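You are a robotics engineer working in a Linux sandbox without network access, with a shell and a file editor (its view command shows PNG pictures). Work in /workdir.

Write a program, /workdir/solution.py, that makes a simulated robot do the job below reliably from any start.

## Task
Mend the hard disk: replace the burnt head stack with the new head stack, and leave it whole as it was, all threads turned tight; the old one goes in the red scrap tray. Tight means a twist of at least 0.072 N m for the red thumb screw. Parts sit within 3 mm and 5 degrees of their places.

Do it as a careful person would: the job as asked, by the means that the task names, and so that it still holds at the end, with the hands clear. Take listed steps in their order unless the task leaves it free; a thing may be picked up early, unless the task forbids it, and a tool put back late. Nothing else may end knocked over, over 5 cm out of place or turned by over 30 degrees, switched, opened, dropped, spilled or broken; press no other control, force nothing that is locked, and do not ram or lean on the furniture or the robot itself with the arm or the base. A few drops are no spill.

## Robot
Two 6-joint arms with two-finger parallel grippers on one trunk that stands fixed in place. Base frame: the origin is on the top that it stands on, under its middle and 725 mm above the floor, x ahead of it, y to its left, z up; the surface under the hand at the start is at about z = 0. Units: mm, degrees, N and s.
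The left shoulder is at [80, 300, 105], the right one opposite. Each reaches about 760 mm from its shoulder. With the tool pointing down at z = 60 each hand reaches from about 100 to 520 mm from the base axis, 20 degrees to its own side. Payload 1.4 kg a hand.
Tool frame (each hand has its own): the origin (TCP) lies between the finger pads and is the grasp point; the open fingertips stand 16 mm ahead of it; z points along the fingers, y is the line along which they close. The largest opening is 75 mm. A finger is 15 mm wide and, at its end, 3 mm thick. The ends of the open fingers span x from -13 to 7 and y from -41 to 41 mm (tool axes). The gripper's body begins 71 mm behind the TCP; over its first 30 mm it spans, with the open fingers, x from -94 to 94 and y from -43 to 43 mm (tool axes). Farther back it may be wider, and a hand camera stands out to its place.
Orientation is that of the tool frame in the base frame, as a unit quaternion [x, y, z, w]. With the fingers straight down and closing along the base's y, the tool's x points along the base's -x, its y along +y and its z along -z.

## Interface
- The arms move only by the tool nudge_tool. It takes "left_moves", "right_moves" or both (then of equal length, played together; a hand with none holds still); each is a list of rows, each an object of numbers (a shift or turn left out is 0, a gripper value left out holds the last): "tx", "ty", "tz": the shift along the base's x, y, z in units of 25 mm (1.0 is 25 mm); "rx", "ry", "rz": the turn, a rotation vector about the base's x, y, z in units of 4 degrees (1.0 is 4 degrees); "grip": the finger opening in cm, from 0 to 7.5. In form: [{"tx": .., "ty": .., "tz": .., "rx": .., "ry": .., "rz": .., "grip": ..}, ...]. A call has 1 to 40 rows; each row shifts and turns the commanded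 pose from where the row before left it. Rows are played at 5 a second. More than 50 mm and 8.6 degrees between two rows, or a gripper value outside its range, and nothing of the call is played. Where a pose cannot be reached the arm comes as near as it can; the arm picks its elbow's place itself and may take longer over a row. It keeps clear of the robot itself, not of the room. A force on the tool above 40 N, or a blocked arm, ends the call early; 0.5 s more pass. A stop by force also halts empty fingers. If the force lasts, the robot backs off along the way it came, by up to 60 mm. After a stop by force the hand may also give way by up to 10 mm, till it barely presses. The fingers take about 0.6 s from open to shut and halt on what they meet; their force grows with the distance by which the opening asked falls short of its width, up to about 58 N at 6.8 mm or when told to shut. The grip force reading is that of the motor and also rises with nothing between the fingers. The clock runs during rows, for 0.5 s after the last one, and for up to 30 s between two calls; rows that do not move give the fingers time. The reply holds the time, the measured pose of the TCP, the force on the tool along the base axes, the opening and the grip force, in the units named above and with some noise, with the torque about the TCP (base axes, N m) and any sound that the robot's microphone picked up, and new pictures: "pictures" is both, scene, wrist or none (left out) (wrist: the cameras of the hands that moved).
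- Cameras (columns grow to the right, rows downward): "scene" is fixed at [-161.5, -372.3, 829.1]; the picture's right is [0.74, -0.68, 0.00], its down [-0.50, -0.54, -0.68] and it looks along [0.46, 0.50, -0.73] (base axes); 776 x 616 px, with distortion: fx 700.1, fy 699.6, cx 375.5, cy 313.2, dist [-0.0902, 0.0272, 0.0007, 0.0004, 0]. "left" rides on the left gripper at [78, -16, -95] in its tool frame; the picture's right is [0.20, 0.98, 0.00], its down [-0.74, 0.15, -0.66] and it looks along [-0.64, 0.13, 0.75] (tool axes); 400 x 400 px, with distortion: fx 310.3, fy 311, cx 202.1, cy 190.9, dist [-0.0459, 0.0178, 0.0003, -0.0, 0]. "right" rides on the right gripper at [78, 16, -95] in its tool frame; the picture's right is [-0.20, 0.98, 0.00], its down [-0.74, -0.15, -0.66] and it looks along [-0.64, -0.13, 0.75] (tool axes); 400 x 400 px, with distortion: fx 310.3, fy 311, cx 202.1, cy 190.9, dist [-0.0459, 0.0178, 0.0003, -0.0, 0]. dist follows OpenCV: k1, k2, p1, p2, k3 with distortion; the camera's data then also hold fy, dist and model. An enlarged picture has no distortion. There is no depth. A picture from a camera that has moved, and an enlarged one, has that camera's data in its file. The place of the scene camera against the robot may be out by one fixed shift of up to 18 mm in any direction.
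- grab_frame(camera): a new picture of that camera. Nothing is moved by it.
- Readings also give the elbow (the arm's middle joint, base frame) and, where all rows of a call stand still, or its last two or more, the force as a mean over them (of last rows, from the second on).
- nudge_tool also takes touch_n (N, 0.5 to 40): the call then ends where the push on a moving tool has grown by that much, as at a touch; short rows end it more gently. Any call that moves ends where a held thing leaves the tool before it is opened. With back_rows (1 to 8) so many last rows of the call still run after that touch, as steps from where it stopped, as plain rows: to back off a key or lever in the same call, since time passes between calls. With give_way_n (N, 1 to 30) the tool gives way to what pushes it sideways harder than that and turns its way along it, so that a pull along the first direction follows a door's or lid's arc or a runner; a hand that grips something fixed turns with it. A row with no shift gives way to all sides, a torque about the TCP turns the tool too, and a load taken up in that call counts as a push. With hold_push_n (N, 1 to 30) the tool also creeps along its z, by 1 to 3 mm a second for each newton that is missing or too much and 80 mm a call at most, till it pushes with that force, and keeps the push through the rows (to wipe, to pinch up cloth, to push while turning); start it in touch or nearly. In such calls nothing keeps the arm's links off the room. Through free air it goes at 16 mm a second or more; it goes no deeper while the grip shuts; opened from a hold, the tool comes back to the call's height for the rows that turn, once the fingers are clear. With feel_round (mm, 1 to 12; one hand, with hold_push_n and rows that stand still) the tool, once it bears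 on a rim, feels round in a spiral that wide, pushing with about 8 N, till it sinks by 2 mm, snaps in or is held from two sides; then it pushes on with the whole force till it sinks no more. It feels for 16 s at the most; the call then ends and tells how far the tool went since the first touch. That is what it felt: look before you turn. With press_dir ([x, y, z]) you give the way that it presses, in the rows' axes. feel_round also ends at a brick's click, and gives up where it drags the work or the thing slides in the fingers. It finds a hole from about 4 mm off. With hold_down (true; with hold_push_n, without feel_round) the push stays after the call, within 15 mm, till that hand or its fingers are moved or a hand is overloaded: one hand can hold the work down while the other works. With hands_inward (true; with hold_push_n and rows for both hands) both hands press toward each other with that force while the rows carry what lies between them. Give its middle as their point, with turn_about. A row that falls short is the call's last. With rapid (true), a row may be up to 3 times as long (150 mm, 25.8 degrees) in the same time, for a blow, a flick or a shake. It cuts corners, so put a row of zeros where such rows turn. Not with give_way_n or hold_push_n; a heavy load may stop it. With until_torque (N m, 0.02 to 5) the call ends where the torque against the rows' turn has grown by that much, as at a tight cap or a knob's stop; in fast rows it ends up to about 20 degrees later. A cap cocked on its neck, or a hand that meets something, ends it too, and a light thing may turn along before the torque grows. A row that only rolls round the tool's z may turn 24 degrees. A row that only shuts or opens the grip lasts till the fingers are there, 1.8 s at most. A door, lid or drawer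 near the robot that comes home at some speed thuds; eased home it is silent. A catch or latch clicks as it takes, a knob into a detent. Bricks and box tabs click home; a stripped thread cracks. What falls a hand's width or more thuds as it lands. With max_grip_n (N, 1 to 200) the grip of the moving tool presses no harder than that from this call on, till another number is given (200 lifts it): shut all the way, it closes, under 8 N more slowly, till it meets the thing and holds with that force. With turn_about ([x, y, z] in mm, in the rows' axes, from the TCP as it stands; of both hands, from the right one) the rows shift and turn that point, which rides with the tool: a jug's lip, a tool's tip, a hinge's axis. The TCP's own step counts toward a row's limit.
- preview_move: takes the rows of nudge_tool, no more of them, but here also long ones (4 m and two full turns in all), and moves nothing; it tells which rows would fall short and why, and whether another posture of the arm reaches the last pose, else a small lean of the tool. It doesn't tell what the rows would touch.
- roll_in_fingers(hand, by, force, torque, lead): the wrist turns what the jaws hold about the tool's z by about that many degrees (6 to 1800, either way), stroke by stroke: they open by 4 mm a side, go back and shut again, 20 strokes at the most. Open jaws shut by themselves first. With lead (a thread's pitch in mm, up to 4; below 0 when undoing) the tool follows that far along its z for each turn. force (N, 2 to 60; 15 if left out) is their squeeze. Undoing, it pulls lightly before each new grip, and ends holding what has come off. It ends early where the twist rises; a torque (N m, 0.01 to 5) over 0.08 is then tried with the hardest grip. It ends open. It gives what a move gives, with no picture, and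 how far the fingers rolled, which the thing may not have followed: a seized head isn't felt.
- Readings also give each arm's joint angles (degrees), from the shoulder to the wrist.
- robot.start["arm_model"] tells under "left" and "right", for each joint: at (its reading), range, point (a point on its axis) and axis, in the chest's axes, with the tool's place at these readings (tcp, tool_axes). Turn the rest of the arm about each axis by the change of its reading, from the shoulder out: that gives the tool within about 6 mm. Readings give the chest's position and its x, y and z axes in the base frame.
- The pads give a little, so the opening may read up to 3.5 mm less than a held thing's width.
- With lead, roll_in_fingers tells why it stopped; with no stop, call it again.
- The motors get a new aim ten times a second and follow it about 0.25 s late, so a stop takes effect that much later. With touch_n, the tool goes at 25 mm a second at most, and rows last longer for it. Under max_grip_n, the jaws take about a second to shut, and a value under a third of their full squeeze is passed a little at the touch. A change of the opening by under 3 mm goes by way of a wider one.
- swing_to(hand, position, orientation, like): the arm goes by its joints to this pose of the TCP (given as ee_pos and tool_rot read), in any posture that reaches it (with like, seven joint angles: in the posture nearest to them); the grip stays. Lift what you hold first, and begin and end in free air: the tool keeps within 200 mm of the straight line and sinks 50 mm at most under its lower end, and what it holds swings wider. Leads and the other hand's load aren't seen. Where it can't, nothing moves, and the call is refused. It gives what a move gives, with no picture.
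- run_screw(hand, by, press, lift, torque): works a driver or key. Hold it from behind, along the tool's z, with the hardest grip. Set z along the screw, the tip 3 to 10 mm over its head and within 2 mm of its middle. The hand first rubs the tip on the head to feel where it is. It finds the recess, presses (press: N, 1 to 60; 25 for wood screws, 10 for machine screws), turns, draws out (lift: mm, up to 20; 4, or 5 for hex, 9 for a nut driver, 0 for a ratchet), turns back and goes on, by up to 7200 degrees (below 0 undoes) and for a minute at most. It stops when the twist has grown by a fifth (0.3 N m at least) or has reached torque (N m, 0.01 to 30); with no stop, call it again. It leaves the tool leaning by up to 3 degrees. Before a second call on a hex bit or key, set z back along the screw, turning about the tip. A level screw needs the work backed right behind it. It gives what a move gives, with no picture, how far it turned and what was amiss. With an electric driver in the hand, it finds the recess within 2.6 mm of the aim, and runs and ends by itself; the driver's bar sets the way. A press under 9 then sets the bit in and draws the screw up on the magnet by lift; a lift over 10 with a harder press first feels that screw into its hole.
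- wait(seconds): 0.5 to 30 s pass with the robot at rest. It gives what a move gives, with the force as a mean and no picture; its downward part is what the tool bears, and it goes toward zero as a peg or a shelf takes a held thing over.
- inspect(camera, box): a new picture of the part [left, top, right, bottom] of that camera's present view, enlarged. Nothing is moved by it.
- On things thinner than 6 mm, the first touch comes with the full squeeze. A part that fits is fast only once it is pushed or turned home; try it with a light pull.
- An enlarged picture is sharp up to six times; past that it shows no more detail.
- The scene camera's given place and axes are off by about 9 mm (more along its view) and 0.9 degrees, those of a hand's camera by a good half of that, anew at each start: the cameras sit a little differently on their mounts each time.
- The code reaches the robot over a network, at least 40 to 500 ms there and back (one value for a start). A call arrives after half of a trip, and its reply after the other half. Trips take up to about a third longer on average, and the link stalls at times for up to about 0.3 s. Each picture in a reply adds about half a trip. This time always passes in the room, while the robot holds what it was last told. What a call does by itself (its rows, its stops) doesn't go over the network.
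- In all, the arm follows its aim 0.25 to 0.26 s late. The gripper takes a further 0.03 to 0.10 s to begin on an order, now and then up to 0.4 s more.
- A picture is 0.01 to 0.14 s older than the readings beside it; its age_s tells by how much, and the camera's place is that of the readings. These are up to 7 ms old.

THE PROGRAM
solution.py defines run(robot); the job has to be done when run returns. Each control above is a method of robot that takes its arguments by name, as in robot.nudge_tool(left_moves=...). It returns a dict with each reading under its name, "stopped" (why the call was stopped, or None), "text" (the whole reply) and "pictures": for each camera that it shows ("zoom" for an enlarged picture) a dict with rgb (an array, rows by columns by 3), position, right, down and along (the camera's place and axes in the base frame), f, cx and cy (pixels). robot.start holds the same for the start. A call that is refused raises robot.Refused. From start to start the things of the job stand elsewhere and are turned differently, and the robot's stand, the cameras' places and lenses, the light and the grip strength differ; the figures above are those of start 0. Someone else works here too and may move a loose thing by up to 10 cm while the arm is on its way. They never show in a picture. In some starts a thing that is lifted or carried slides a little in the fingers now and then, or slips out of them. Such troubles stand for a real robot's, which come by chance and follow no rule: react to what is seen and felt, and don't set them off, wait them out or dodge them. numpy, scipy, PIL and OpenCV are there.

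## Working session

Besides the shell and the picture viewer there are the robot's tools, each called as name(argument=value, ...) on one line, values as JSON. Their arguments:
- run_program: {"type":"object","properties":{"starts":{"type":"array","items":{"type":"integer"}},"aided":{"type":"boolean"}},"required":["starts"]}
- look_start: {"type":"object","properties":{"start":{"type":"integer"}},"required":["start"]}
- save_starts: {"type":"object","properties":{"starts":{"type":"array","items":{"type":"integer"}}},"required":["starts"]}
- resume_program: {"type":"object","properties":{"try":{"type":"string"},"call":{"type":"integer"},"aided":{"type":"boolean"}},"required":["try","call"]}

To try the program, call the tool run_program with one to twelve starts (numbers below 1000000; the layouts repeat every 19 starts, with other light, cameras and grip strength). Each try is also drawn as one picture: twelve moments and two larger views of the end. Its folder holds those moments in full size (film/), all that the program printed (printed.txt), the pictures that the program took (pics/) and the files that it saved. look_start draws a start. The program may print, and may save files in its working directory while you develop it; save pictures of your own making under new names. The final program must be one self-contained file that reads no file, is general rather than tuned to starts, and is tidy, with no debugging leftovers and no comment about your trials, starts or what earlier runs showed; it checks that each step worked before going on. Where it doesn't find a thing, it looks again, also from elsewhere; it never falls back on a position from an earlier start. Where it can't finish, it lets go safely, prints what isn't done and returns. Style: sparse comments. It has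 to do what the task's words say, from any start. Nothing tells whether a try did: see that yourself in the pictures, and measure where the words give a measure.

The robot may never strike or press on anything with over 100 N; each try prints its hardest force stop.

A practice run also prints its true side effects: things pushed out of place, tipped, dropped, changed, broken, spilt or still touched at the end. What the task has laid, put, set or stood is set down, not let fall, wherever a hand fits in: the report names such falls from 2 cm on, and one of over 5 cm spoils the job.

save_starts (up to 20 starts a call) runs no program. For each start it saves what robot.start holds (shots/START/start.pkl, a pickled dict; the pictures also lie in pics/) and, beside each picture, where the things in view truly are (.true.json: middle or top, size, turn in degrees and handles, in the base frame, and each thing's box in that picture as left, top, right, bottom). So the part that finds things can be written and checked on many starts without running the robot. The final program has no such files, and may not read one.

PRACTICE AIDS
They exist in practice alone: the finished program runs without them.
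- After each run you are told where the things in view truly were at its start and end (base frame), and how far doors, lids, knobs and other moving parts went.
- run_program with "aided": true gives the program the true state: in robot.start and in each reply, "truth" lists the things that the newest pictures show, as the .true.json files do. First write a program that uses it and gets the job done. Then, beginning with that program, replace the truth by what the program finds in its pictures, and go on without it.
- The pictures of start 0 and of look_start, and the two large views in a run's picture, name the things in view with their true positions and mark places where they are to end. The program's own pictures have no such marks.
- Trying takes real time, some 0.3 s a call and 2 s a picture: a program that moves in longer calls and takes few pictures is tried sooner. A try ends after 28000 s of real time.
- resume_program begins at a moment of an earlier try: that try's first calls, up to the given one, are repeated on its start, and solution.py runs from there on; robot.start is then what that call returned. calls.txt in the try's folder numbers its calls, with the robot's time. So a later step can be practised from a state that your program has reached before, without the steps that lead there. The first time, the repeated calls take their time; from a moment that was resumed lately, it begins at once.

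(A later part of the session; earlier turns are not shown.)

View /workdir/v/m0.jpg

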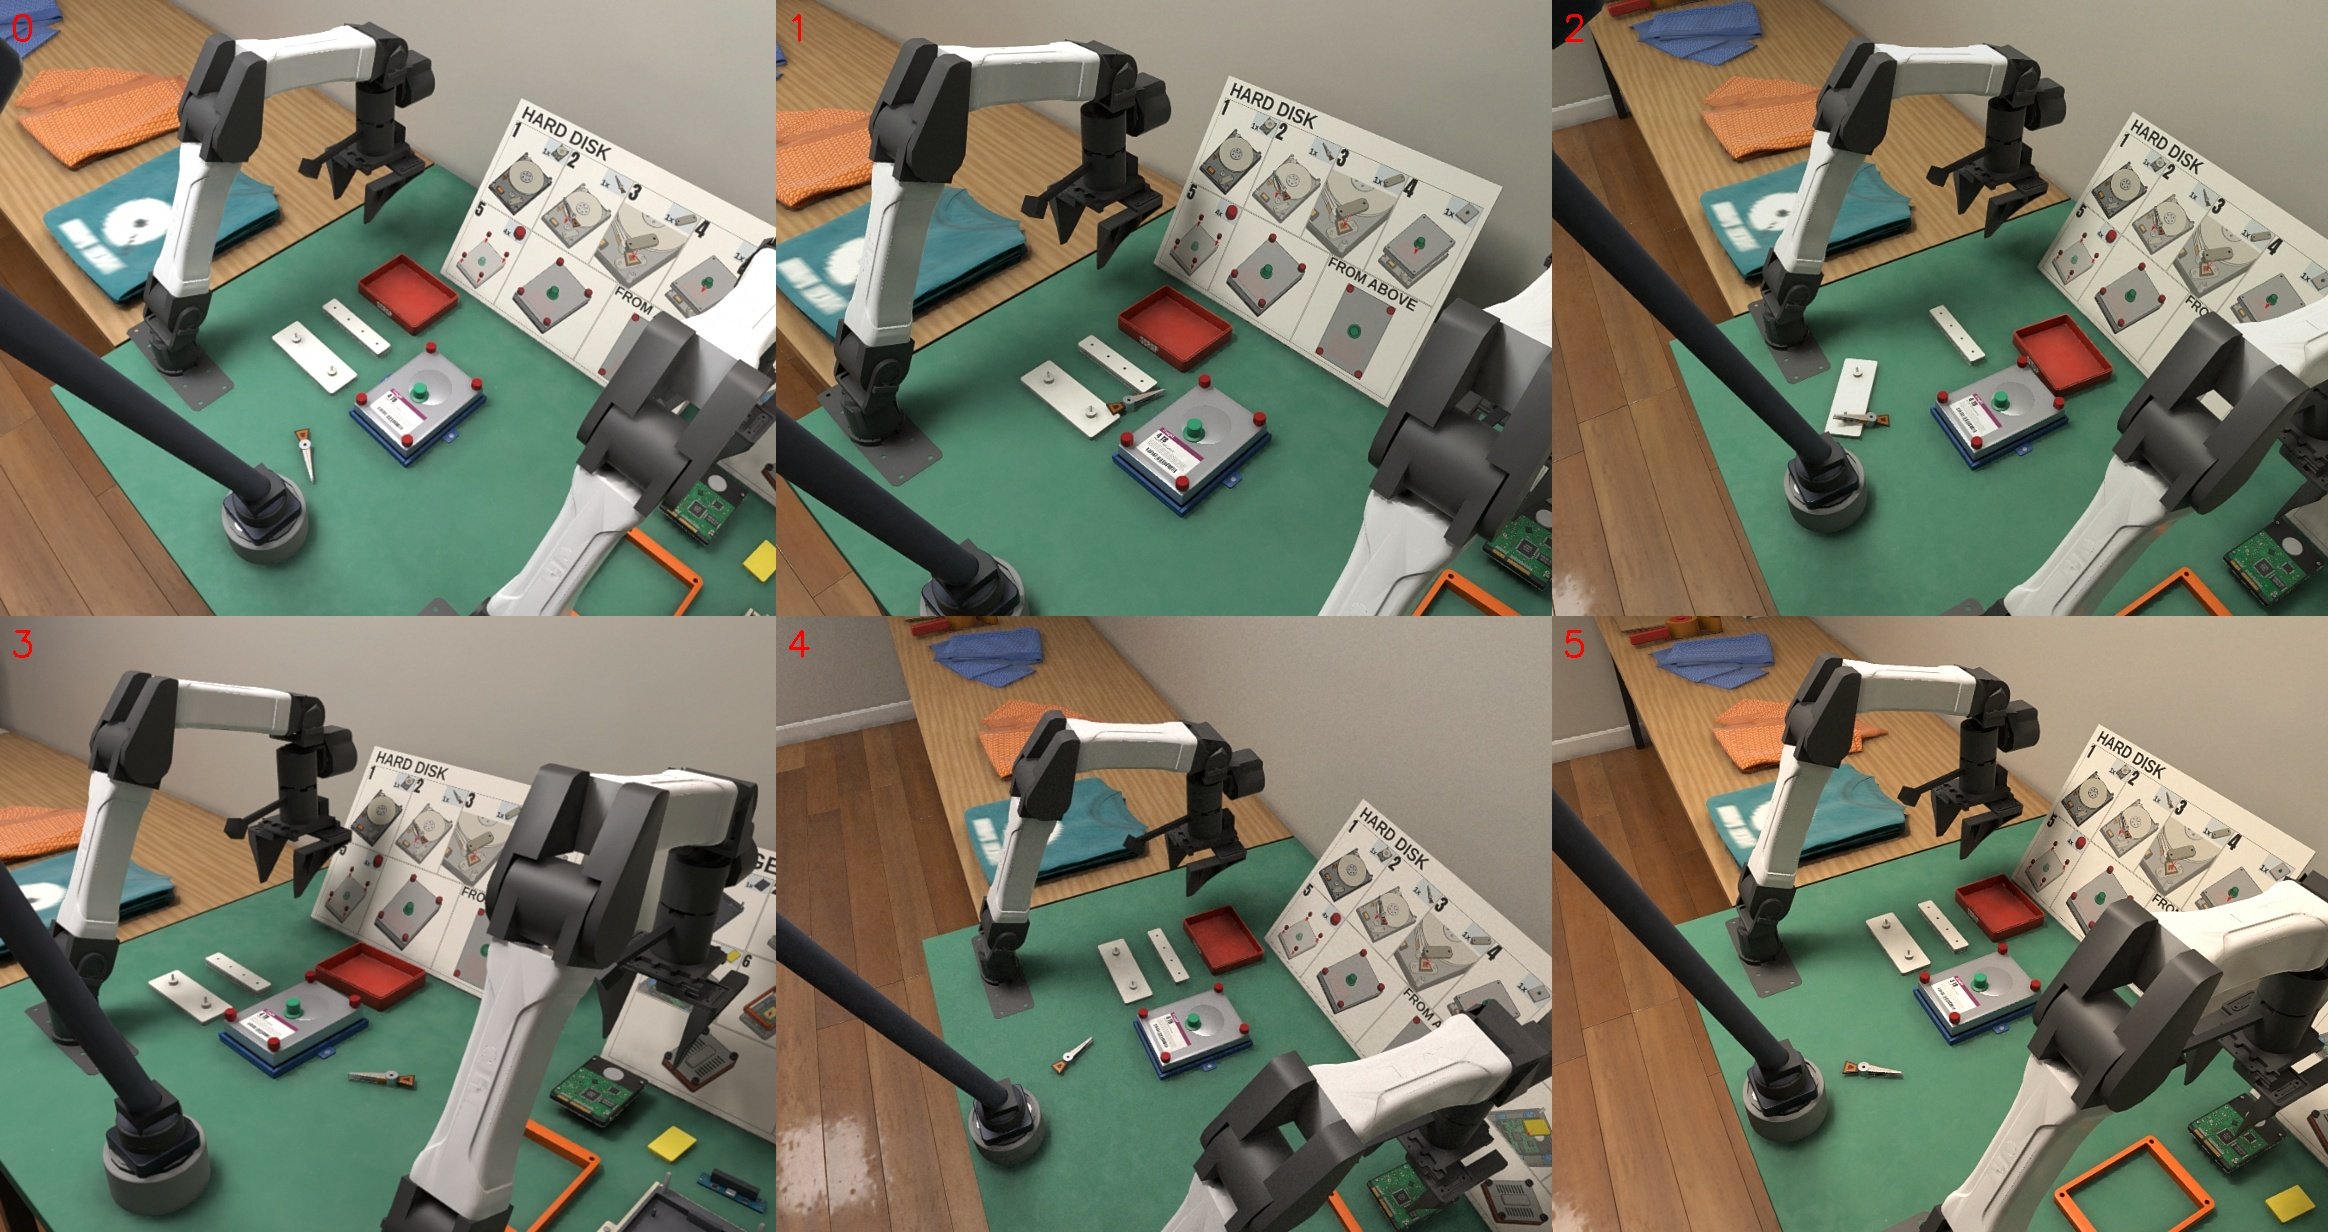

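View /workdir/v/m1.jpg

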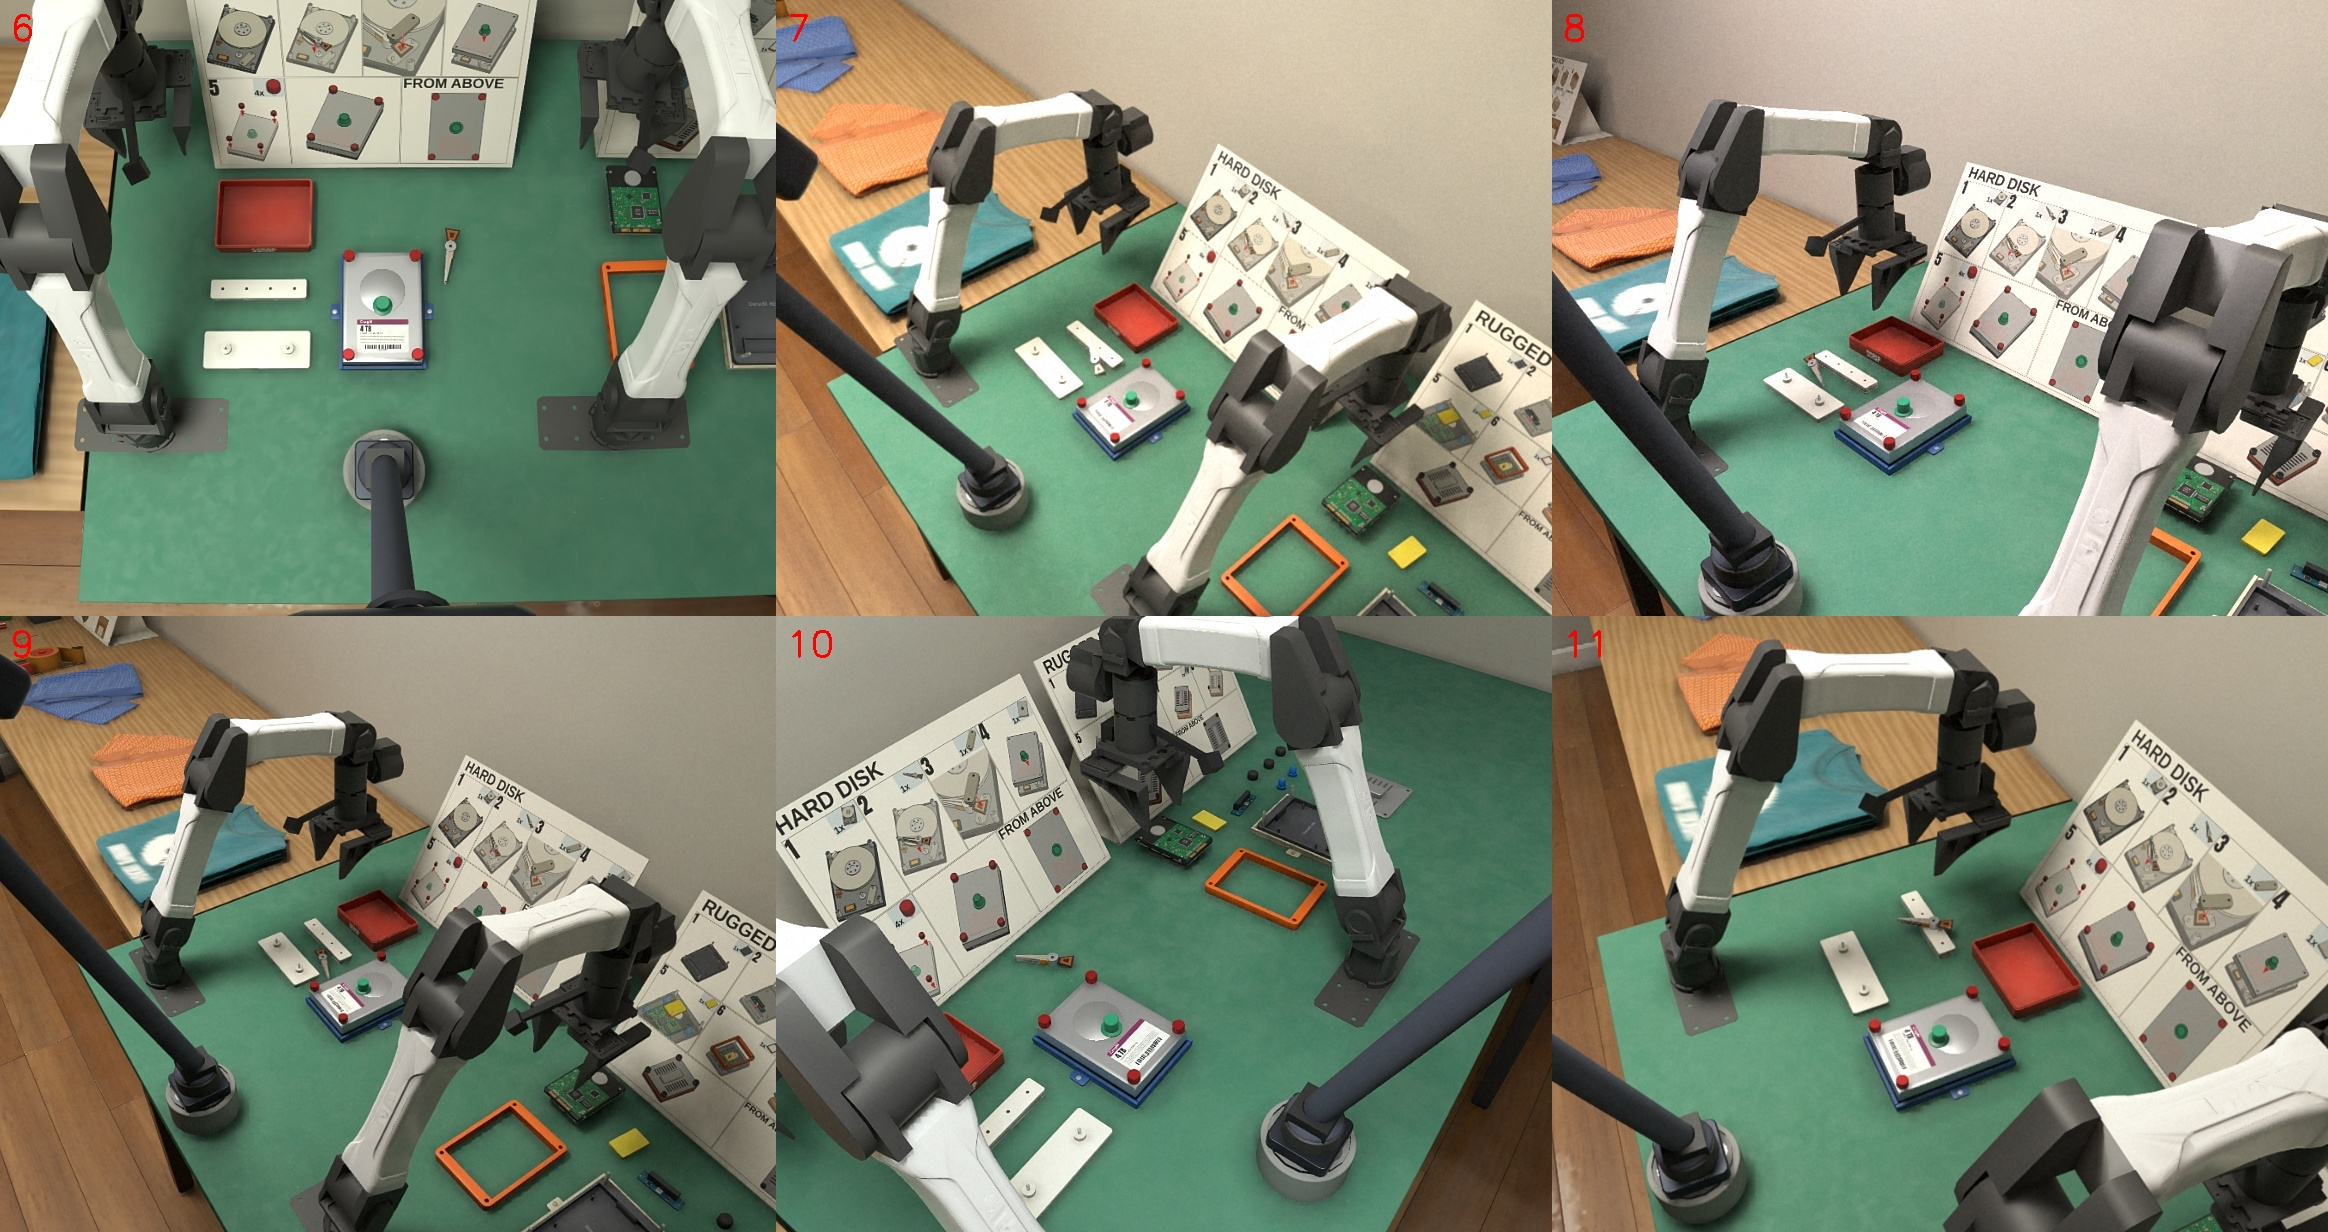

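View /workdir/v/m2.jpg

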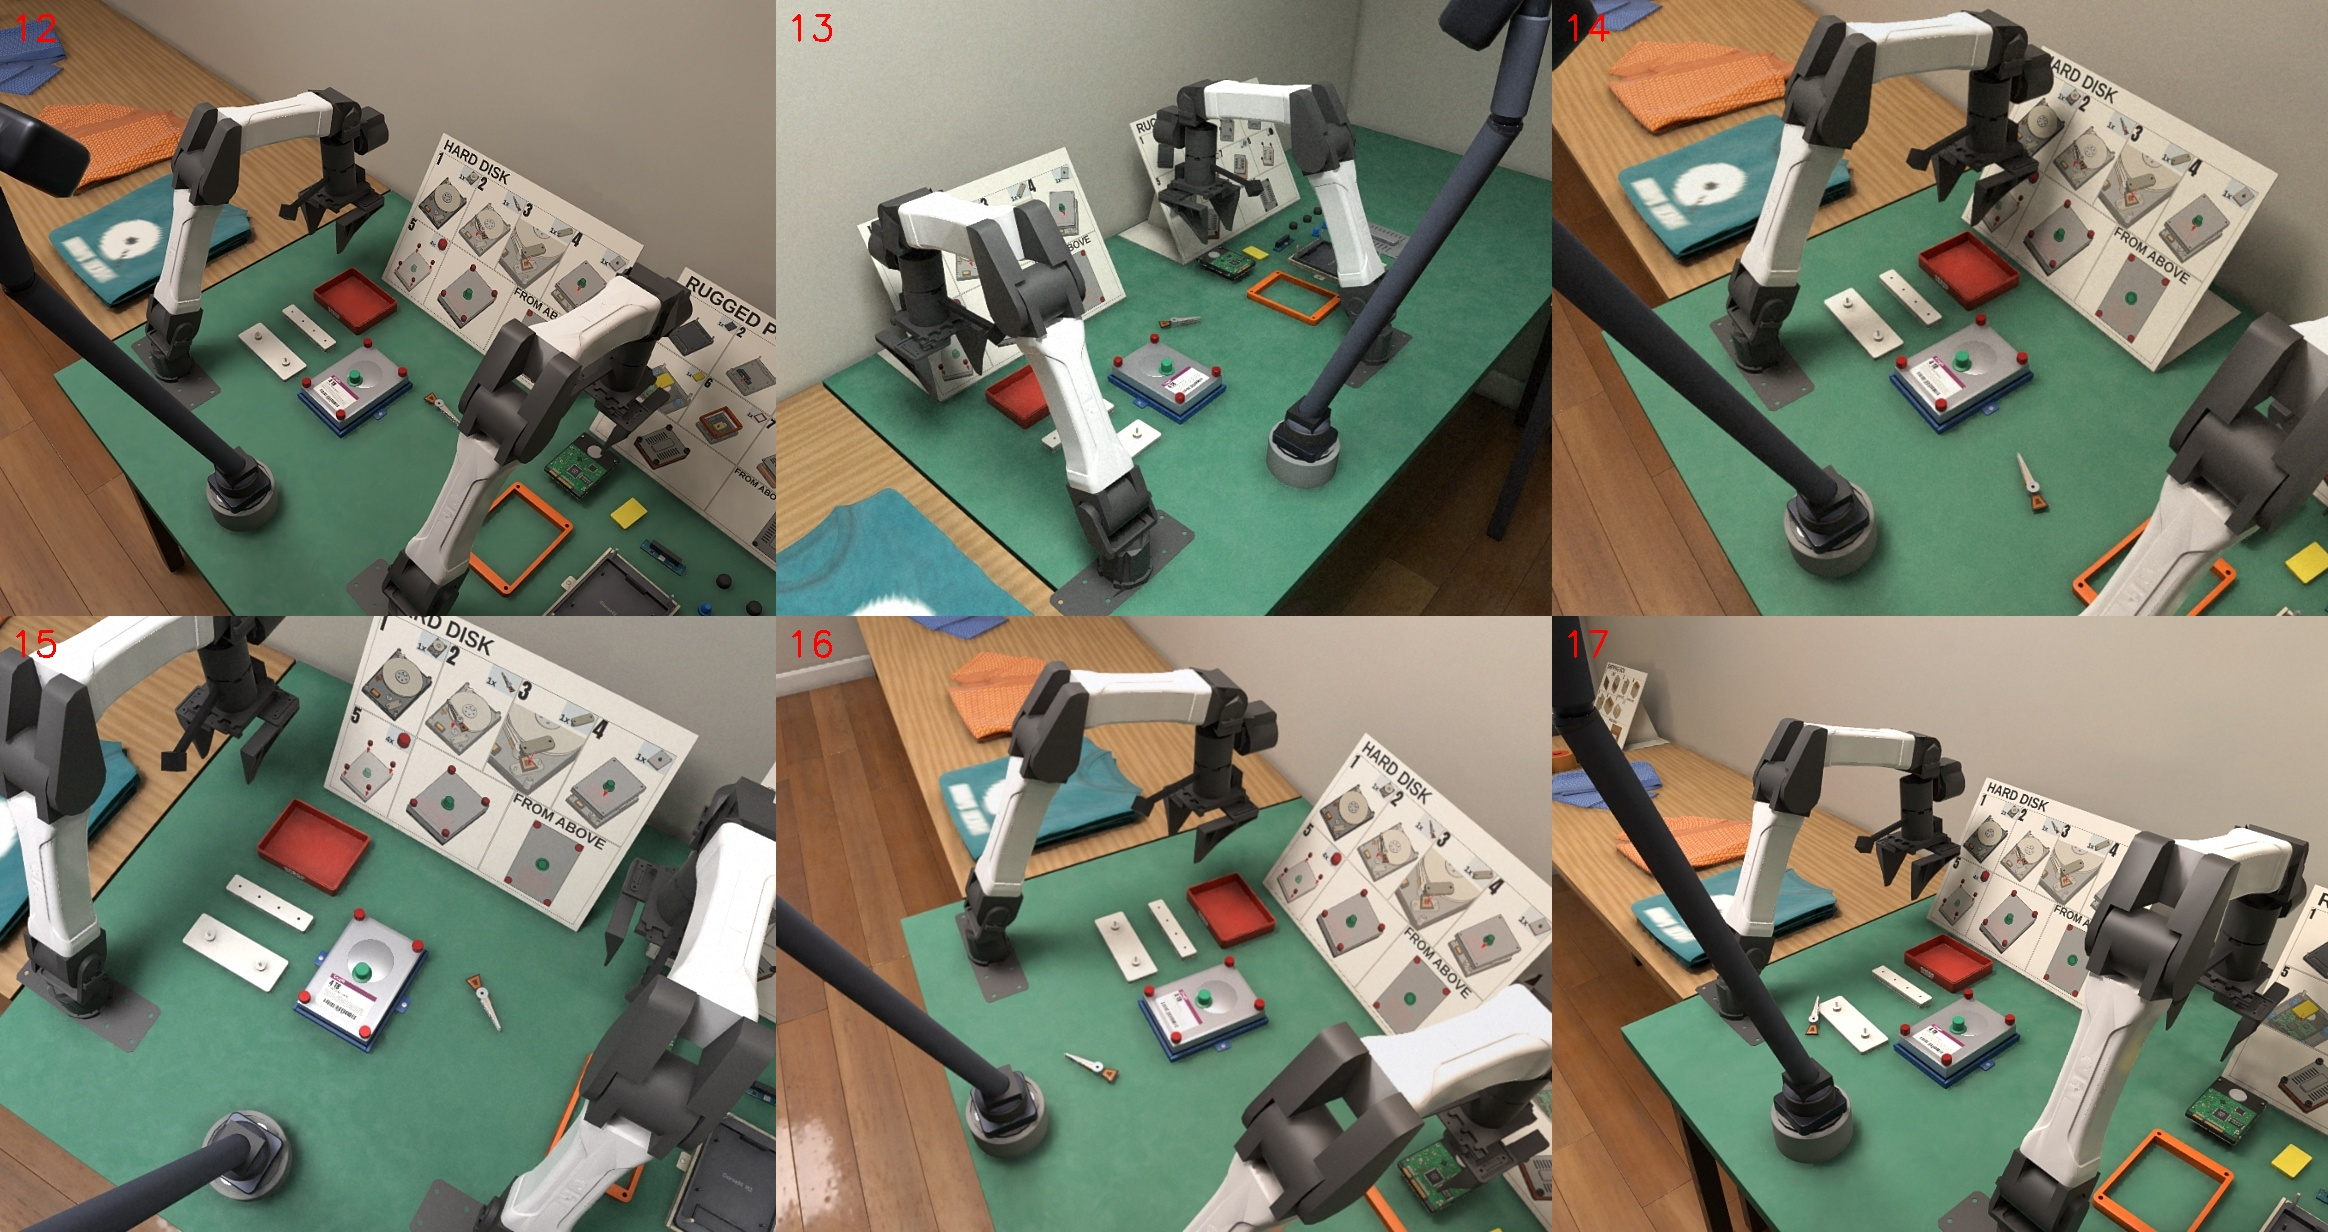

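```bash
cd /workdir; python3 -c "
import json,pickle
for i in range(20):
    t=json.load(open(f'shots/{i}/pics/000_scene.true.json'))['things']
    s=pickle.load(open(f'shots/{i}/start.pkl','rb'))
    print('---',i,s['left_ee_pos'],s['right_ee_pos'],s['pictures']['scene']['position'],s['pictures']['scene']['f'],s['pictures']['left']['f'],s['chest position'])
    for o in t:
        if 'centre' in o and o['name'] in ('new head stack','hard disk cover','red scrap tray','screw holder','head stack stand','hard disk leaflet'): print('   ',o['name'],o['centre'],o['size'],o['yaw'],o['foot_top_z'])
    print('    others',[(o['name'],o['centre'][:2]) for o in t if 'centre' in o and o['name'] not in ('new head stack','hard disk cover','red scrap tray','screw holder','head stack stand','hard disk leaflet','red thumb screw')])
"
```

```text
--- 0 [397.4, 292.9, 112.3] [398.8, -294.4, 121.3] [-161.5 -372.3  829.1] 700.1 310.3 [-0.1, -0.0, 105.1]
    new head stack [102.0, 44.0, 7.0] [78.0, 39.0, 13.0] 82.0 [0.0, 13.0]
    hard disk cover [260.0, 0.0, 32.0] [102.0, 147.0, 35.0] -90.0 [14.0, 49.0]
    red scrap tray [395.0, 160.0, 12.0] [130.0, 100.0, 24.0] -90.0 [0.0, 24.0]
    screw holder [290.0, 165.0, 6.0] [128.0, 26.0, 12.0] -90.0 [0.0, 12.0]
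    head stack stand [208.0, 165.0, 12.0] [140.0, 50.0, 23.0] -90.0 [0.0, 23.0]
    hard disk leaflet [573.0, -45.0, 133.0] [420.0, 193.0, 265.0] -89.0 [0.0, 265.0]
    others [('slim laptop drive', [415.0, -350.0]), ('yellow shock pad', [410.0, -445.0]), ('orange sealing frame', [252.0, -355.0]), ('rugged case shell', [260.0, -520.0]), ('portable drive leaflet', [584.0, -520.0])]
--- 1 [398.0, 293.9, 104.1] [398.3, -293.3, 126.2] [-142.8 -380.9  739.9] 769.6 310.3 [0.1, 0.2, 105.0]
    new head stack [314.0, 104.0, 7.0] [78.0, 39.0, 13.0] -176.0 [-2.0, 17.0]
    hard disk cover [310.0, 0.0, 32.0] [102.0, 147.0, 35.0] -90.0 [14.0, 49.0]
    screw holder [340.0, 165.0, 6.0] [128.0, 26.0, 12.0] -90.0 [0.0, 12.0]
    red scrap tray [445.0, 160.0, 12.0] [130.0, 100.0, 24.0] -90.0 [0.0, 24.0]
    head stack stand [258.0, 165.0, 12.0] [140.0, 50.0, 23.0] -90.0 [0.0, 23.0]
    hard disk leaflet [629.0, 80.0, 133.0] [420.0, 193.0, 265.0] -90.0 [0.0, 265.0]
    others [('slim laptop drive', [465.0, -350.0]), ('orange sealing frame', [302.0, -355.0]), ('yellow shock pad', [460.0, -445.0]), ('bridge board', [440.0, -520.0]), ('hard disk body', [310.0, 0.0])]
--- 2 [398.4, 293.5, 110.8] [399.6, -293.6, 121.3] [-113.3 -470.2  781.1] 688.7 310.3 [0.2, 0.1, 104.9]
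    new head stack [90.0, 79.0, 12.0] [78.0, 39.0, 13.0] 1.0 [-7.0, 32.0]
    hard disk cover [260.0, 0.0, 32.0] [102.0, 147.0, 35.0] -90.0 [14.0, 49.0]
    screw holder [290.0, 165.0, 6.0] [128.0, 26.0, 12.0] -90.0 [0.0, 12.0]
    red scrap tray [403.0, 46.0, 12.0] [130.0, 100.0, 24.0] -95.0 [0.0, 24.0]
    hard disk leaflet [589.0, 25.0, 133.0] [420.0, 193.0, 265.0] -91.0 [0.0, 265.0]
    others [('slim laptop drive', [415.0, -350.0]), ('yellow shock pad', [410.0, -445.0]), ('orange sealing frame', [252.0, -355.0]), ('portable drive leaflet', [584.0, -520.0]), ('hard disk body', [260.0, 0.0]), ('folded teal t-shirt', [224.0, 578.0])]
--- 3 [397.3, 293.1, 112.7] [398.9, -293.9, 120.8] [-247.1 -539.3  587.3] 769.6 310.3 [-0.1, 0.1, 105.2]
    new head stack [267.0, -53.0, 7.0] [78.0, 39.0, 13.0] -31.0 [0.0, 13.0]
    hard disk cover [260.0, 100.0, 32.0] [102.0, 147.0, 35.0] -90.0 [14.0, 49.0]
    screw holder [290.0, 265.0, 6.0] [128.0, 26.0, 12.0] -90.0 [0.0, 12.0]
    red scrap tray [419.0, 122.0, 12.0] [130.0, 100.0, 24.0] 93.0 [0.0, 24.0]
    head stack stand [208.0, 265.0, 12.0] [140.0, 50.0, 23.0] -90.0 [0.0, 23.0]
    others [('slim laptop drive', [415.0, -250.0]), ('drive rest', [415.0, -250.0]), ('yellow shock pad', [410.0, -345.0]), ('bridge board', [390.0, -420.0]), ('orange sealing frame', [252.0, -255.0]), ('rugged case shell', [260.0, -420.0])]
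--- 4 [397.6, 293.3, 113.1] [399.0, -294.4, 121.3] [  19.5 -451.2  844.5] 629.2 310.3 [-0.0, -0.1, 105.0]
    new head stack [121.0, 87.0, 7.0] [78.0, 39.0, 13.0] -134.0 [0.0, 13.0]
    hard disk cover [310.0, 50.0, 32.0] [102.0, 147.0, 35.0] -90.0 [14.0, 49.0]
    red scrap tray [445.0, 210.0, 12.0] [130.0, 100.0, 24.0] -90.0 [0.0, 24.0]
    screw holder [340.0, 215.0, 6.0] [128.0, 26.0, 12.0] -90.0 [0.0, 12.0]
    head stack stand [258.0, 215.0, 12.0] [140.0, 50.0, 23.0] -90.0 [0.0, 23.0]
    others [('slim laptop drive', [465.0, -300.0]), ('orange sealing frame', [302.0, -305.0]), ('yellow shock pad', [460.0, -395.0]), ('bridge board', [440.0, -470.0]), ('rugged case shell', [310.0, -470.0]), ('hard disk body', [310.0, 50.0])]
--- 5 [397.2, 293.4, 112.5] [398.7, -293.2, 121.5] [ -92.6 -531.4  759.5] 688.3 310.3 [0.1, -0.1, 105.1]
    new head stack [118.0, 5.0, 7.0] [78.0, 39.0, 13.0] 165.0 [0.0, 13.0]
    hard disk cover [310.0, 50.0, 32.0] [102.0, 147.0, 35.0] -90.0 [14.0, 49.0]
    red scrap tray [445.0, 210.0, 12.0] [130.0, 100.0, 24.0] -90.0 [0.0, 24.0]
    screw holder [340.0, 215.0, 6.0] [128.0, 26.0, 12.0] -90.0 [0.0, 12.0]
    head stack stand [258.0, 215.0, 12.0] [140.0, 50.0, 23.0] -90.0 [0.0, 23.0]
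    others [('slim laptop drive', [465.0, -300.0]), ('orange sealing frame', [302.0, -305.0]), ('yellow shock pad', [460.0, -395.0]), ('bridge board', [440.0, -470.0]), ('rugged case shell', [310.0, -470.0]), ('hard disk body', [310.0, 50.0])]
--- 6 [397.6, 293.2, 112.9] [398.8, -294.6, 121.4] [-45.1   6.9 955.3] 723.7 310.3 [0.0, 0.0, 104.9]
    new head stack [290.0, -95.0, 7.0] [78.0, 39.0, 13.0] 11.0 [0.0, 13.0]
    hard disk cover [210.0, 0.0, 32.0] [102.0, 147.0, 35.0] -90.0 [14.0, 49.0]
    red scrap tray [345.0, 160.0, 12.0] [130.0, 100.0, 24.0] -90.0 [0.0, 24.0]
    screw holder [240.0, 165.0, 6.0] [128.0, 26.0, 12.0] -90.0 [0.0, 12.0]
    hard disk leaflet [517.0, 25.0, 133.0] [420.0, 193.0, 265.0] -90.0 [0.0, 265.0]
    head stack stand [158.0, 165.0, 12.0] [140.0, 50.0, 23.0] -90.0 [0.0, 23.0]
    others [('slim laptop drive', [365.0, -350.0]), ('orange sealing frame', [202.0, -355.0]), ('portable drive leaflet', [534.0, -520.0]), ('rugged case shell', [210.0, -520.0]), ('hard disk body', [210.0, 0.0])]
--- 7 [397.9, 292.6, 113.5] [397.8, -292.9, 121.1] [-217.3 -610.3 1019.3] 769.6 310.3 [0.0, -0.1, 105.2]
    new head stack [278.0, 132.0, 13.0] [78.0, 39.0, 13.0] -90.0 [-6.0, 31.0]
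    hard disk cover [260.0, 0.0, 32.0] [102.0, 147.0, 35.0] -90.0 [14.0, 49.0]
    red scrap tray [395.0, 160.0, 12.0] [130.0, 100.0, 24.0] -90.0 [0.0, 24.0]
    screw holder [299.0, 156.0, 6.0] [128.0, 26.0, 12.0] -87.0 [0.0, 12.0]
    head stack stand [208.0, 165.0, 12.0] [140.0, 50.0, 23.0] -90.0 [0.0, 23.0]
    others [('slim laptop drive', [415.0, -350.0]), ('yellow shock pad', [410.0, -445.0]), ('orange sealing frame', [252.0, -355.0]), ('bridge board', [390.0, -520.0]), ('rugged case shell', [260.0, -520.0]), ('portable drive leaflet', [584.0, -520.0])]
--- 8 [398.8, 294.1, 112.6] [398.7, -294.3, 121.3] [-203.  -453.7  611.2] 677.5 310.3 [0.0, 0.0, 105.1]
    new head stack [312.0, 300.0, 9.0] [78.0, 39.0, 13.0] 88.0 [-6.0, 25.0]
    hard disk cover [310.0, 100.0, 32.0] [102.0, 147.0, 35.0] -90.0 [14.0, 49.0]
    red scrap tray [445.0, 260.0, 12.0] [130.0, 100.0, 24.0] -90.0 [0.0, 24.0]
    screw holder [340.0, 265.0, 6.0] [128.0, 26.0, 12.0] -90.0 [0.0, 12.0]
    head stack stand [258.0, 265.0, 12.0] [140.0, 50.0, 23.0] -90.0 [0.0, 23.0]
    others [('slim laptop drive', [465.0, -250.0]), ('drive rest', [465.0, -250.0]), ('yellow shock pad', [460.0, -345.0]), ('orange sealing frame', [302.0, -255.0]), ('bridge board', [440.0, -420.0]), ('rugged case shell', [310.0, -420.0])]
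--- 9 [397.5, 292.8, 113.5] [398.5, -293.7, 121.1] [-196.7 -706.2  917.2] 769.6 310.3 [0.1, -0.1, 105.0]
    new head stack [307.0, 166.0, 7.0] [78.0, 39.0, 13.0] 92.0 [0.0, 13.0]
    hard disk cover [310.0, 50.0, 32.0] [102.0, 147.0, 35.0] -90.0 [14.0, 49.0]
    red scrap tray [445.0, 210.0, 12.0] [130.0, 100.0, 24.0] -90.0 [0.0, 24.0]
    screw holder [340.0, 215.0, 6.0] [128.0, 26.0, 12.0] -90.0 [0.0, 12.0]
    head stack stand [258.0, 215.0, 12.0] [140.0, 50.0, 23.0] -90.0 [0.0, 23.0]
    others [('slim laptop drive', [465.0, -300.0]), ('orange sealing frame', [302.0, -305.0]), ('yellow shock pad', [460.0, -395.0]), ('bridge board', [440.0, -470.0]), ('rugged case shell', [310.0, -470.0]), ('hard disk body', [310.0, 50.0]), ('portable drive leaflet', [634.0, -470.0])]
--- 10 [397.9, 293.2, 112.5] [398.6, -294.0, 121.2] [-92.4 422.3 760.2] 769.6 310.3 [-0.0, -0.1, 104.9]
    new head stack [412.0, -51.0, 7.0] [78.0, 39.0, 13.0] -128.0 [0.0, 13.0]
    hard disk cover [260.0, 0.0, 32.0] [102.0, 147.0, 35.0] -90.0 [14.0, 49.0]
    red scrap tray [395.0, 160.0, 12.0] [130.0, 100.0, 24.0] -90.0 [0.0, 24.0]
    screw holder [290.0, 165.0, 6.0] [128.0, 26.0, 12.0] -90.0 [0.0, 12.0]
    head stack stand [208.0, 165.0, 12.0] [140.0, 50.0, 23.0] -90.0 [0.0, 23.0]
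    hard disk leaflet [570.0, -62.0, 133.0] [420.0, 193.0, 265.0] -89.0 [0.0, 265.0]
    others [('slim laptop drive', [415.0, -350.0]), ('drive rest', [415.0, -350.0]), ('yellow shock pad', [410.0, -445.0]), ('orange sealing frame', [252.0, -355.0]), ('bridge board', [390.0, -520.0])]
--- 11 [398.6, 293.8, 111.4] [399.1, -293.6, 121.4] [  71.4 -432.5  794.9] 769.6 310.3 [0.0, 0.1, 105.1]
    new head stack [379.0, 244.0, 19.0] [78.0, 39.0, 13.0] -10.0 [12.0, 25.0]
    hard disk cover [310.0, 50.0, 32.0] [102.0, 147.0, 35.0] -90.0 [14.0, 49.0]
    screw holder [386.0, 256.0, 6.0] [128.0, 26.0, 12.0] -88.0 [0.0, 12.0]
    head stack stand [258.0, 215.0, 12.0] [140.0, 50.0, 23.0] -90.0 [0.0, 23.0]
    red scrap tray [470.0, 121.0, 12.0] [130.0, 100.0, 24.0] 90.0 [0.0, 24.0]
    others [('slim laptop drive', [465.0, -300.0]), ('orange sealing frame', [302.0, -305.0]), ('yellow shock pad', [460.0, -395.0]), ('bridge board', [440.0, -470.0]), ('rugged case shell', [310.0, -470.0]), ('hard disk body', [310.0, 50.0])]
--- 12 [397.2, 293.3, 112.4] [398.5, -293.6, 121.2] [-243.7 -573.8 1024.8] 769.6 310.3 [0.2, -0.1, 105.1]
    new head stack [345.0, -75.0, 7.0] [78.0, 39.0, 13.0] 109.0 [0.0, 13.0]
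    hard disk cover [260.0, 50.0, 32.0] [102.0, 147.0, 35.0] -90.0 [14.0, 49.0]
    red scrap tray [395.0, 210.0, 12.0] [130.0, 100.0, 24.0] -90.0 [0.0, 24.0]
    screw holder [290.0, 215.0, 6.0] [128.0, 26.0, 12.0] -90.0 [0.0, 12.0]
    head stack stand [208.0, 215.0, 12.0] [140.0, 50.0, 23.0] -90.0 [0.0, 23.0]
    others [('slim laptop drive', [415.0, -300.0]), ('yellow shock pad', [410.0, -395.0]), ('orange sealing frame', [252.0, -305.0]), ('bridge board', [390.0, -470.0]), ('rugged case shell', [260.0, -470.0]), ('portable drive leaflet', [584.0, -470.0])]
--- 13 [398.7, 293.8, 113.3] [398.0, -294.1, 121.6] [-372.1  741.5  805.9] 769.6 310.3 [0.1, -0.0, 105.0]
    new head stack [362.0, -147.0, 7.0] [78.0, 39.0, 13.0] 78.0 [0.0, 13.0]
    hard disk cover [260.0, 0.0, 32.0] [102.0, 147.0, 35.0] -90.0 [14.0, 49.0]
    red scrap tray [395.0, 160.0, 12.0] [130.0, 100.0, 24.0] -90.0 [0.0, 24.0]
    screw holder [290.0, 165.0, 6.0] [128.0, 26.0, 12.0] -90.0 [0.0, 12.0]
    head stack stand [208.0, 165.0, 12.0] [140.0, 50.0, 23.0] -90.0 [0.0, 23.0]
    others [('slim laptop drive', [415.0, -350.0]), ('drive rest', [415.0, -350.0]), ('yellow shock pad', [410.0, -445.0]), ('orange sealing frame', [252.0, -355.0]), ('bridge board', [390.0, -520.0]), ('rugged case shell', [260.0, -520.0])]
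--- 14 [398.5, 293.1, 113.4] [398.5, -293.2, 121.9] [-148.3 -413.2  798.5] 769.6 310.3 [-0.0, -0.1, 105.0]
    new head stack [222.0, -78.0, 7.0] [78.0, 39.0, 13.0] -90.0 [0.0, 13.0]
    hard disk cover [260.0, 100.0, 32.0] [102.0, 147.0, 35.0] -90.0 [14.0, 49.0]
    red scrap tray [395.0, 260.0, 12.0] [130.0, 100.0, 24.0] -90.0 [0.0, 24.0]
    screw holder [290.0, 265.0, 6.0] [128.0, 26.0, 12.0] -90.0 [0.0, 12.0]
    hard disk leaflet [569.0, 165.0, 133.0] [420.0, 193.0, 265.0] -89.0 [0.0, 265.0]
    others [('slim laptop drive', [415.0, -250.0]), ('yellow shock pad', [410.0, -345.0]), ('bridge board', [390.0, -420.0]), ('orange sealing frame', [252.0, -255.0]), ('rugged case shell', [260.0, -420.0]), ('portable drive leaflet', [584.0, -420.0])]
--- 15 [397.7, 294.0, 112.8] [399.7, -293.9, 121.5] [ -11.6 -169.1  894.2] 709.0 310.3 [0.1, 0.2, 105.0]
    new head stack [320.0, -153.0, 7.0] [78.0, 39.0, 13.0] 75.0 [0.0, 13.0]
    hard disk cover [260.0, 0.0, 32.0] [102.0, 147.0, 35.0] -90.0 [14.0, 49.0]
    red scrap tray [395.0, 160.0, 12.0] [130.0, 100.0, 24.0] -90.0 [0.0, 24.0]
    screw holder [290.0, 165.0, 6.0] [128.0, 26.0, 12.0] -90.0 [0.0, 12.0]
    head stack stand [208.0, 165.0, 12.0] [140.0, 50.0, 23.0] -90.0 [0.0, 23.0]
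    others [('slim laptop drive', [415.0, -350.0]), ('yellow shock pad', [410.0, -445.0]), ('orange sealing frame', [252.0, -355.0]), ('bridge board', [390.0, -520.0]), ('portable drive leaflet', [584.0, -520.0]), ('rugged case shell', [260.0, -520.0])]
--- 16 [397.6, 292.9, 112.6] [398.2, -292.7, 121.1] [  -7.  -435.5  841.5] 693.4 310.3 [-0.1, 0.0, 105.0]
    new head stack [125.0, 29.0, 7.0] [78.0, 39.0, 13.0] -30.0 [0.0, 13.0]
    hard disk cover [310.0, 50.0, 32.0] [102.0, 147.0, 35.0] -90.0 [14.0, 49.0]
    red scrap tray [445.0, 210.0, 12.0] [130.0, 100.0, 24.0] -90.0 [0.0, 24.0]
    screw holder [340.0, 215.0, 6.0] [128.0, 26.0, 12.0] -90.0 [0.0, 12.0]
    head stack stand [258.0, 215.0, 12.0] [140.0, 50.0, 23.0] -90.0 [0.0, 23.0]
    others [('slim laptop drive', [465.0, -300.0]), ('orange sealing frame', [302.0, -305.0]), ('yellow shock pad', [460.0, -395.0]), ('bridge board', [440.0, -470.0]), ('rugged case shell', [310.0, -470.0]), ('hard disk body', [310.0, 50.0])]
--- 17 [398.0, 292.6, 114.0] [398.3, -292.9, 122.0] [-288.7 -508.8  652.7] 655.4 310.3 [-0.0, -0.1, 105.0]
    new head stack [130.0, 192.0, 9.0] [78.0, 39.0, 13.0] -112.0 [-5.0, 23.0]
    hard disk cover [260.0, 0.0, 32.0] [102.0, 147.0, 35.0] -90.0 [14.0, 49.0]
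    red scrap tray [395.0, 160.0, 12.0] [130.0, 100.0, 24.0] -90.0 [0.0, 24.0]
    screw holder [290.0, 165.0, 6.0] [128.0, 26.0, 12.0] -90.0 [0.0, 12.0]
    hard disk leaflet [571.0, 98.0, 133.0] [420.0, 193.0, 265.0] -92.0 [0.0, 265.0]
    others [('slim laptop drive', [415.0, -350.0]), ('drive rest', [415.0, -350.0]), ('yellow shock pad', [410.0, -445.0]), ('orange sealing frame', [252.0, -355.0]), ('bridge board', [390.0, -520.0]), ('rugged case shell', [260.0, -520.0])]
--- 18 [397.5, 293.1, 113.5] [398.5, -293.7, 121.5] [-41.8  -5.4 969.2] 623.2 310.3 [-0.1, -0.1, 104.9]
    new head stack [115.0, 84.0, 7.0] [78.0, 39.0, 13.0] 45.0 [0.0, 13.0]
    hard disk cover [260.0, 100.0, 32.0] [102.0, 147.0, 35.0] -90.0 [14.0, 49.0]
    red scrap tray [395.0, 260.0, 12.0] [130.0, 100.0, 24.0] -90.0 [0.0, 24.0]
    screw holder [290.0, 265.0, 6.0] [128.0, 26.0, 12.0] -90.0 [0.0, 12.0]
    head stack stand [208.0, 265.0, 12.0] [140.0, 50.0, 23.0] -90.0 [0.0, 23.0]
    others [('slim laptop drive', [415.0, -250.0]), ('yellow shock pad', [410.0, -345.0]), ('bridge board', [390.0, -420.0]), ('orange sealing frame', [252.0, -255.0]), ('rugged case shell', [260.0, -420.0]), ('portable drive leaflet', [584.0, -420.0])]
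--- 19 [397.2, 293.3, 112.2] [399.1, -294.7, 121.4] [-166.3 -376.6  824.2] 700.2 310.3 [-0.3, -0.0, 105.2]
    new head stack [102.0, 44.0, 7.0] [78.0, 39.0, 13.0] 82.0 [0.0, 13.0]
    hard disk cover [260.0, 0.0, 32.0] [102.0, 147.0, 35.0] -90.0 [14.0, 49.0]
    red scrap tray [395.0, 160.0, 12.0] [130.0, 100.0, 24.0] -90.0 [0.0, 24.0]
    screw holder [290.0, 165.0, 6.0] [128.0, 26.0, 12.0] -90.0 [0.0, 12.0]
    head stack stand [208.0, 165.0, 12.0] [140.0, 50.0, 23.0] -90.0 [0.0, 23.0]
    hard disk leaflet [573.0, -45.0, 133.0] [420.0, 193.0, 265.0] -89.0 [0.0, 265.0]
    others [('slim laptop drive', [415.0, -350.0]), ('yellow shock pad', [410.0, -445.0]), ('orange sealing frame', [252.0, -355.0]), ('portable drive leaflet', [584.0, -520.0]), ('hard disk body', [260.0, 0.0])]
```

```bash
cd /workdir; cat > solution.py <<'EOF'
import numpy as np, cv2, os, sys, time
def run(robot):
    print(os.getcwd(), [a for a in dir(robot) if not a.startswith('_')])
    print(robot.start.get('truth'))
    for i,b in enumerate([[440,100,560,220],[470,130,590,250],[520,160,640,280],[590,190,710,310],[380,190,500,310],[440,220,560,340],[530,270,650,390],[330,360,500,530],[240,320,400,450]]):
        r=robot.inspect(camera='scene',box=b)
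        p=r['pictures']['zoom']
        if i==0: print(r['text'],{k:(v if k!='rgb' else v.shape) for k,v in p.items()})
EOF
```

```text
(no output)
```

run_program(starts=[1], aided=true)

```text
start 1: the program ran to its end; ended at 4 s after 9 calls; force stops 0; side effects: none; picture: runs/002_start1/film.png
truly, at the start (base frame, mm): new head stack middle [314.0, 104.0, 7.0], turned -176.0 degrees; hard disk cover middle [310.0, 0.0, 32.0], turned -90.0 degrees; red thumb screw middle [244.0, 44.0, 34.0], turned -90.0 degrees; red thumb screw middle [376.0, 43.0, 34.0], turned -90.0 degrees; red thumb screw middle [244.0, -43.0, 34.0], turned -90.0 degrees; red thumb screw middle [376.0, -44.0, 34.0], turned -90.0 degrees; red scrap tray top [445.0, 160.0, 4.0], turned -90.0 degrees; slim laptop drive middle [465.0, -350.0, 23.0], turned -90.0 degrees; orange sealing frame middle [302.0, -355.0, 7.0], turned -88.0 degrees; screw holder middle [340.0, 165.0, 6.0], turned -90.0 degrees; red scrap tray middle [445.0, 160.0, 12.0], turned -90.0 degrees; yellow shock pad middle [460.0, -445.0, 3.0], turned -96.0 degrees; head stack stand middle [258.0, 165.0, 12.0], turned -90.0 degrees; bridge board middle [440.0, -520.0, 8.0], turned -85.0 degrees; hard disk leaflet middle [629.0, 80.0, 133.0], turned -90.0 degrees; hard disk body middle [310.0, 0.0, 17.0], turned -90.0 degrees
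truly, at the end (base frame, mm): new head stack middle [314.0, 104.0, 7.0], turned -176.0 degrees; hard disk cover middle [310.0, 0.0, 32.0], turned -90.0 degrees; red thumb screw middle [244.0, 44.0, 34.0], turned -90.0 degrees; red thumb screw middle [376.0, 43.0, 34.0], turned -90.0 degrees; red thumb screw middle [244.0, -43.0, 34.0], turned -90.0 degrees; red thumb screw middle [376.0, -44.0, 34.0], turned -90.0 degrees; red scrap tray top [445.0, 160.0, 4.0], turned -90.0 degrees; slim laptop drive middle [465.0, -350.0, 23.0], turned -90.0 degrees; orange sealing frame middle [302.0, -355.0, 7.0], turned -88.0 degrees; screw holder middle [340.0, 165.0, 6.0], turned -90.0 degrees; red scrap tray middle [445.0, 160.0, 12.0], turned -90.0 degrees; yellow shock pad middle [460.0, -445.0, 3.0], turned -96.0 degrees; head stack stand middle [258.0, 165.0, 12.0], turned -90.0 degrees; bridge board middle [440.0, -520.0, 8.0], turned -85.0 degrees; hard disk leaflet middle [629.0, 80.0, 133.0], turned -90.0 degrees; hard disk body middle [310.0, 0.0, 17.0], turned -90.0 degrees
entre': [314.0, 104.0, 7.0], 'size': [78.0, 39.0, 13.0], 'yaw': -176.0, 'tilt': 4, 'foot_top_z': [-2.0, 17.0]}, {'name': 'hard disk cover', 'centre': [310.0, 0.0, 32.0], 'size': [102.0, 147.0, 35.0], 'yaw': -90.0, 'tilt': 0, 'foot_top_z': [14.0, 49.0]}, {'name': 'red thumb screw', 'centre': [244.0, 44.0, 34.0], 'size': [15.0, 15.0, 22.0], 'yaw': -90.0, 'tilt': 0, 'foot_top_z': [23.0, 45.0]}, {'name': 'red thumb screw', 'centre': [376.0, 43.0, 34.0], 'size': [15.0, 15.0, 22.0], 'yaw': -90.0, 'tilt': 0, 'foot_top_z': [23.0, 45.0]}, {'name': 'red thumb screw', 'centre': [244.0, -43.0, 34.0], 'size': [15.0, 15.0, 22.0], 'yaw': -90.0, 'tilt': 0, 'foot_top_z': [23.0, 45.0]}, {'name': 'red thumb screw',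 'centre': [376.0, -44.0, 34.0], 'size': [15.0, 15.0, 22.0], 'yaw': -90.0, 'tilt': 0, 'foot_top_z': [23.0, 45.0]}, {'name': 'red scrap tray', 'top': [445.0, 160.0, 4.0], 'size': [120.0, 90.0], 'yaw': -90.0}, {'name': 'slim laptop drive', 'centre': [465.0, -350.0, 23.0], 'size': [70.0, 100.0, 10.0], 'yaw': -90.0, 'tilt': 0, 'foot_top_z': [18.0, 28.0]}, {'name': 'orange sealing frame', 'centre': [302.0, -355.0, 7.0], 'size': [108.0, 152.0, 13.0], 'yaw': -88.0, 'tilt': 0, 'foot_top_z': [0.0, 13.0]}, {'name': 'screw holder', 'centre': [340.0, 165.0, 6.0], 'size': [128.0, 26.0, 12.0], 'yaw': -90.0, 'tilt': 0, 'foot_top_z': [0.0, 12.0]}, {'name': 'red scrap tray', 'centre': [445.0, 160.0, 12.0], 'size': [130.0, 100.0, 24.0], 'yaw': -90.0, 'tilt': 0, 'foot_top_z': [0.0, 24.0]}, {'name': 'yellow shock pad', 'centre': [460.0, -445.0, 3.0], 'size': [30.0, 50.0, 6.0], 'yaw': -96.0, 'tilt': 0, 'foot_top_z': [0.0, 6.0]}, {'name': 'head stack stand', 'centre': [258.0, 165.0, 12.0], 'size': [140.0, 50.0, 23.0], 'yaw': -90.0, 'tilt': 0, 'foot_top_z': [0.0, 23.0]}, {'name': 'bridge board', 'centre': [440.0, -520.0, 8.0], 'size': [66.0, 17.0, 16.0], 'yaw': -85.0, 'tilt': 0, 'foot_top_z': [0.0, 16.0]}, {'name': 'hard disk leaflet', 'centre': [629.0, 80.0, 133.0], 'size': [420.0, 193.0, 265.0], 'yaw': -90.0, 'tilt': 0, 'foot_top_z': [0.0, 265.0]}, {'name': 'hard disk body', 'centre': [310.0, 0.0, 17.0], 'size': [102.0, 147.0, 24.0], 'yaw': -90.0, 'tilt': 0, 'foot_top_z': [5.0, 29.0]}]
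5.02 times; it has an f, cx and cy of its own {'position': array([-142.8, -380.9,  739.9]), 'right': array([ 0.7095, -0.7048,  0.    ]), 'down': array([-0.4638, -0.4668, -0.753 ]), 'along': array([ 0.5307,  0.5342, -0.658 ]), 'f': 3865.7, 'cx': -243.3, 'cy': 1085.1, 'age_s': 0.127, 'rgb': (616, 776, 3)}
```

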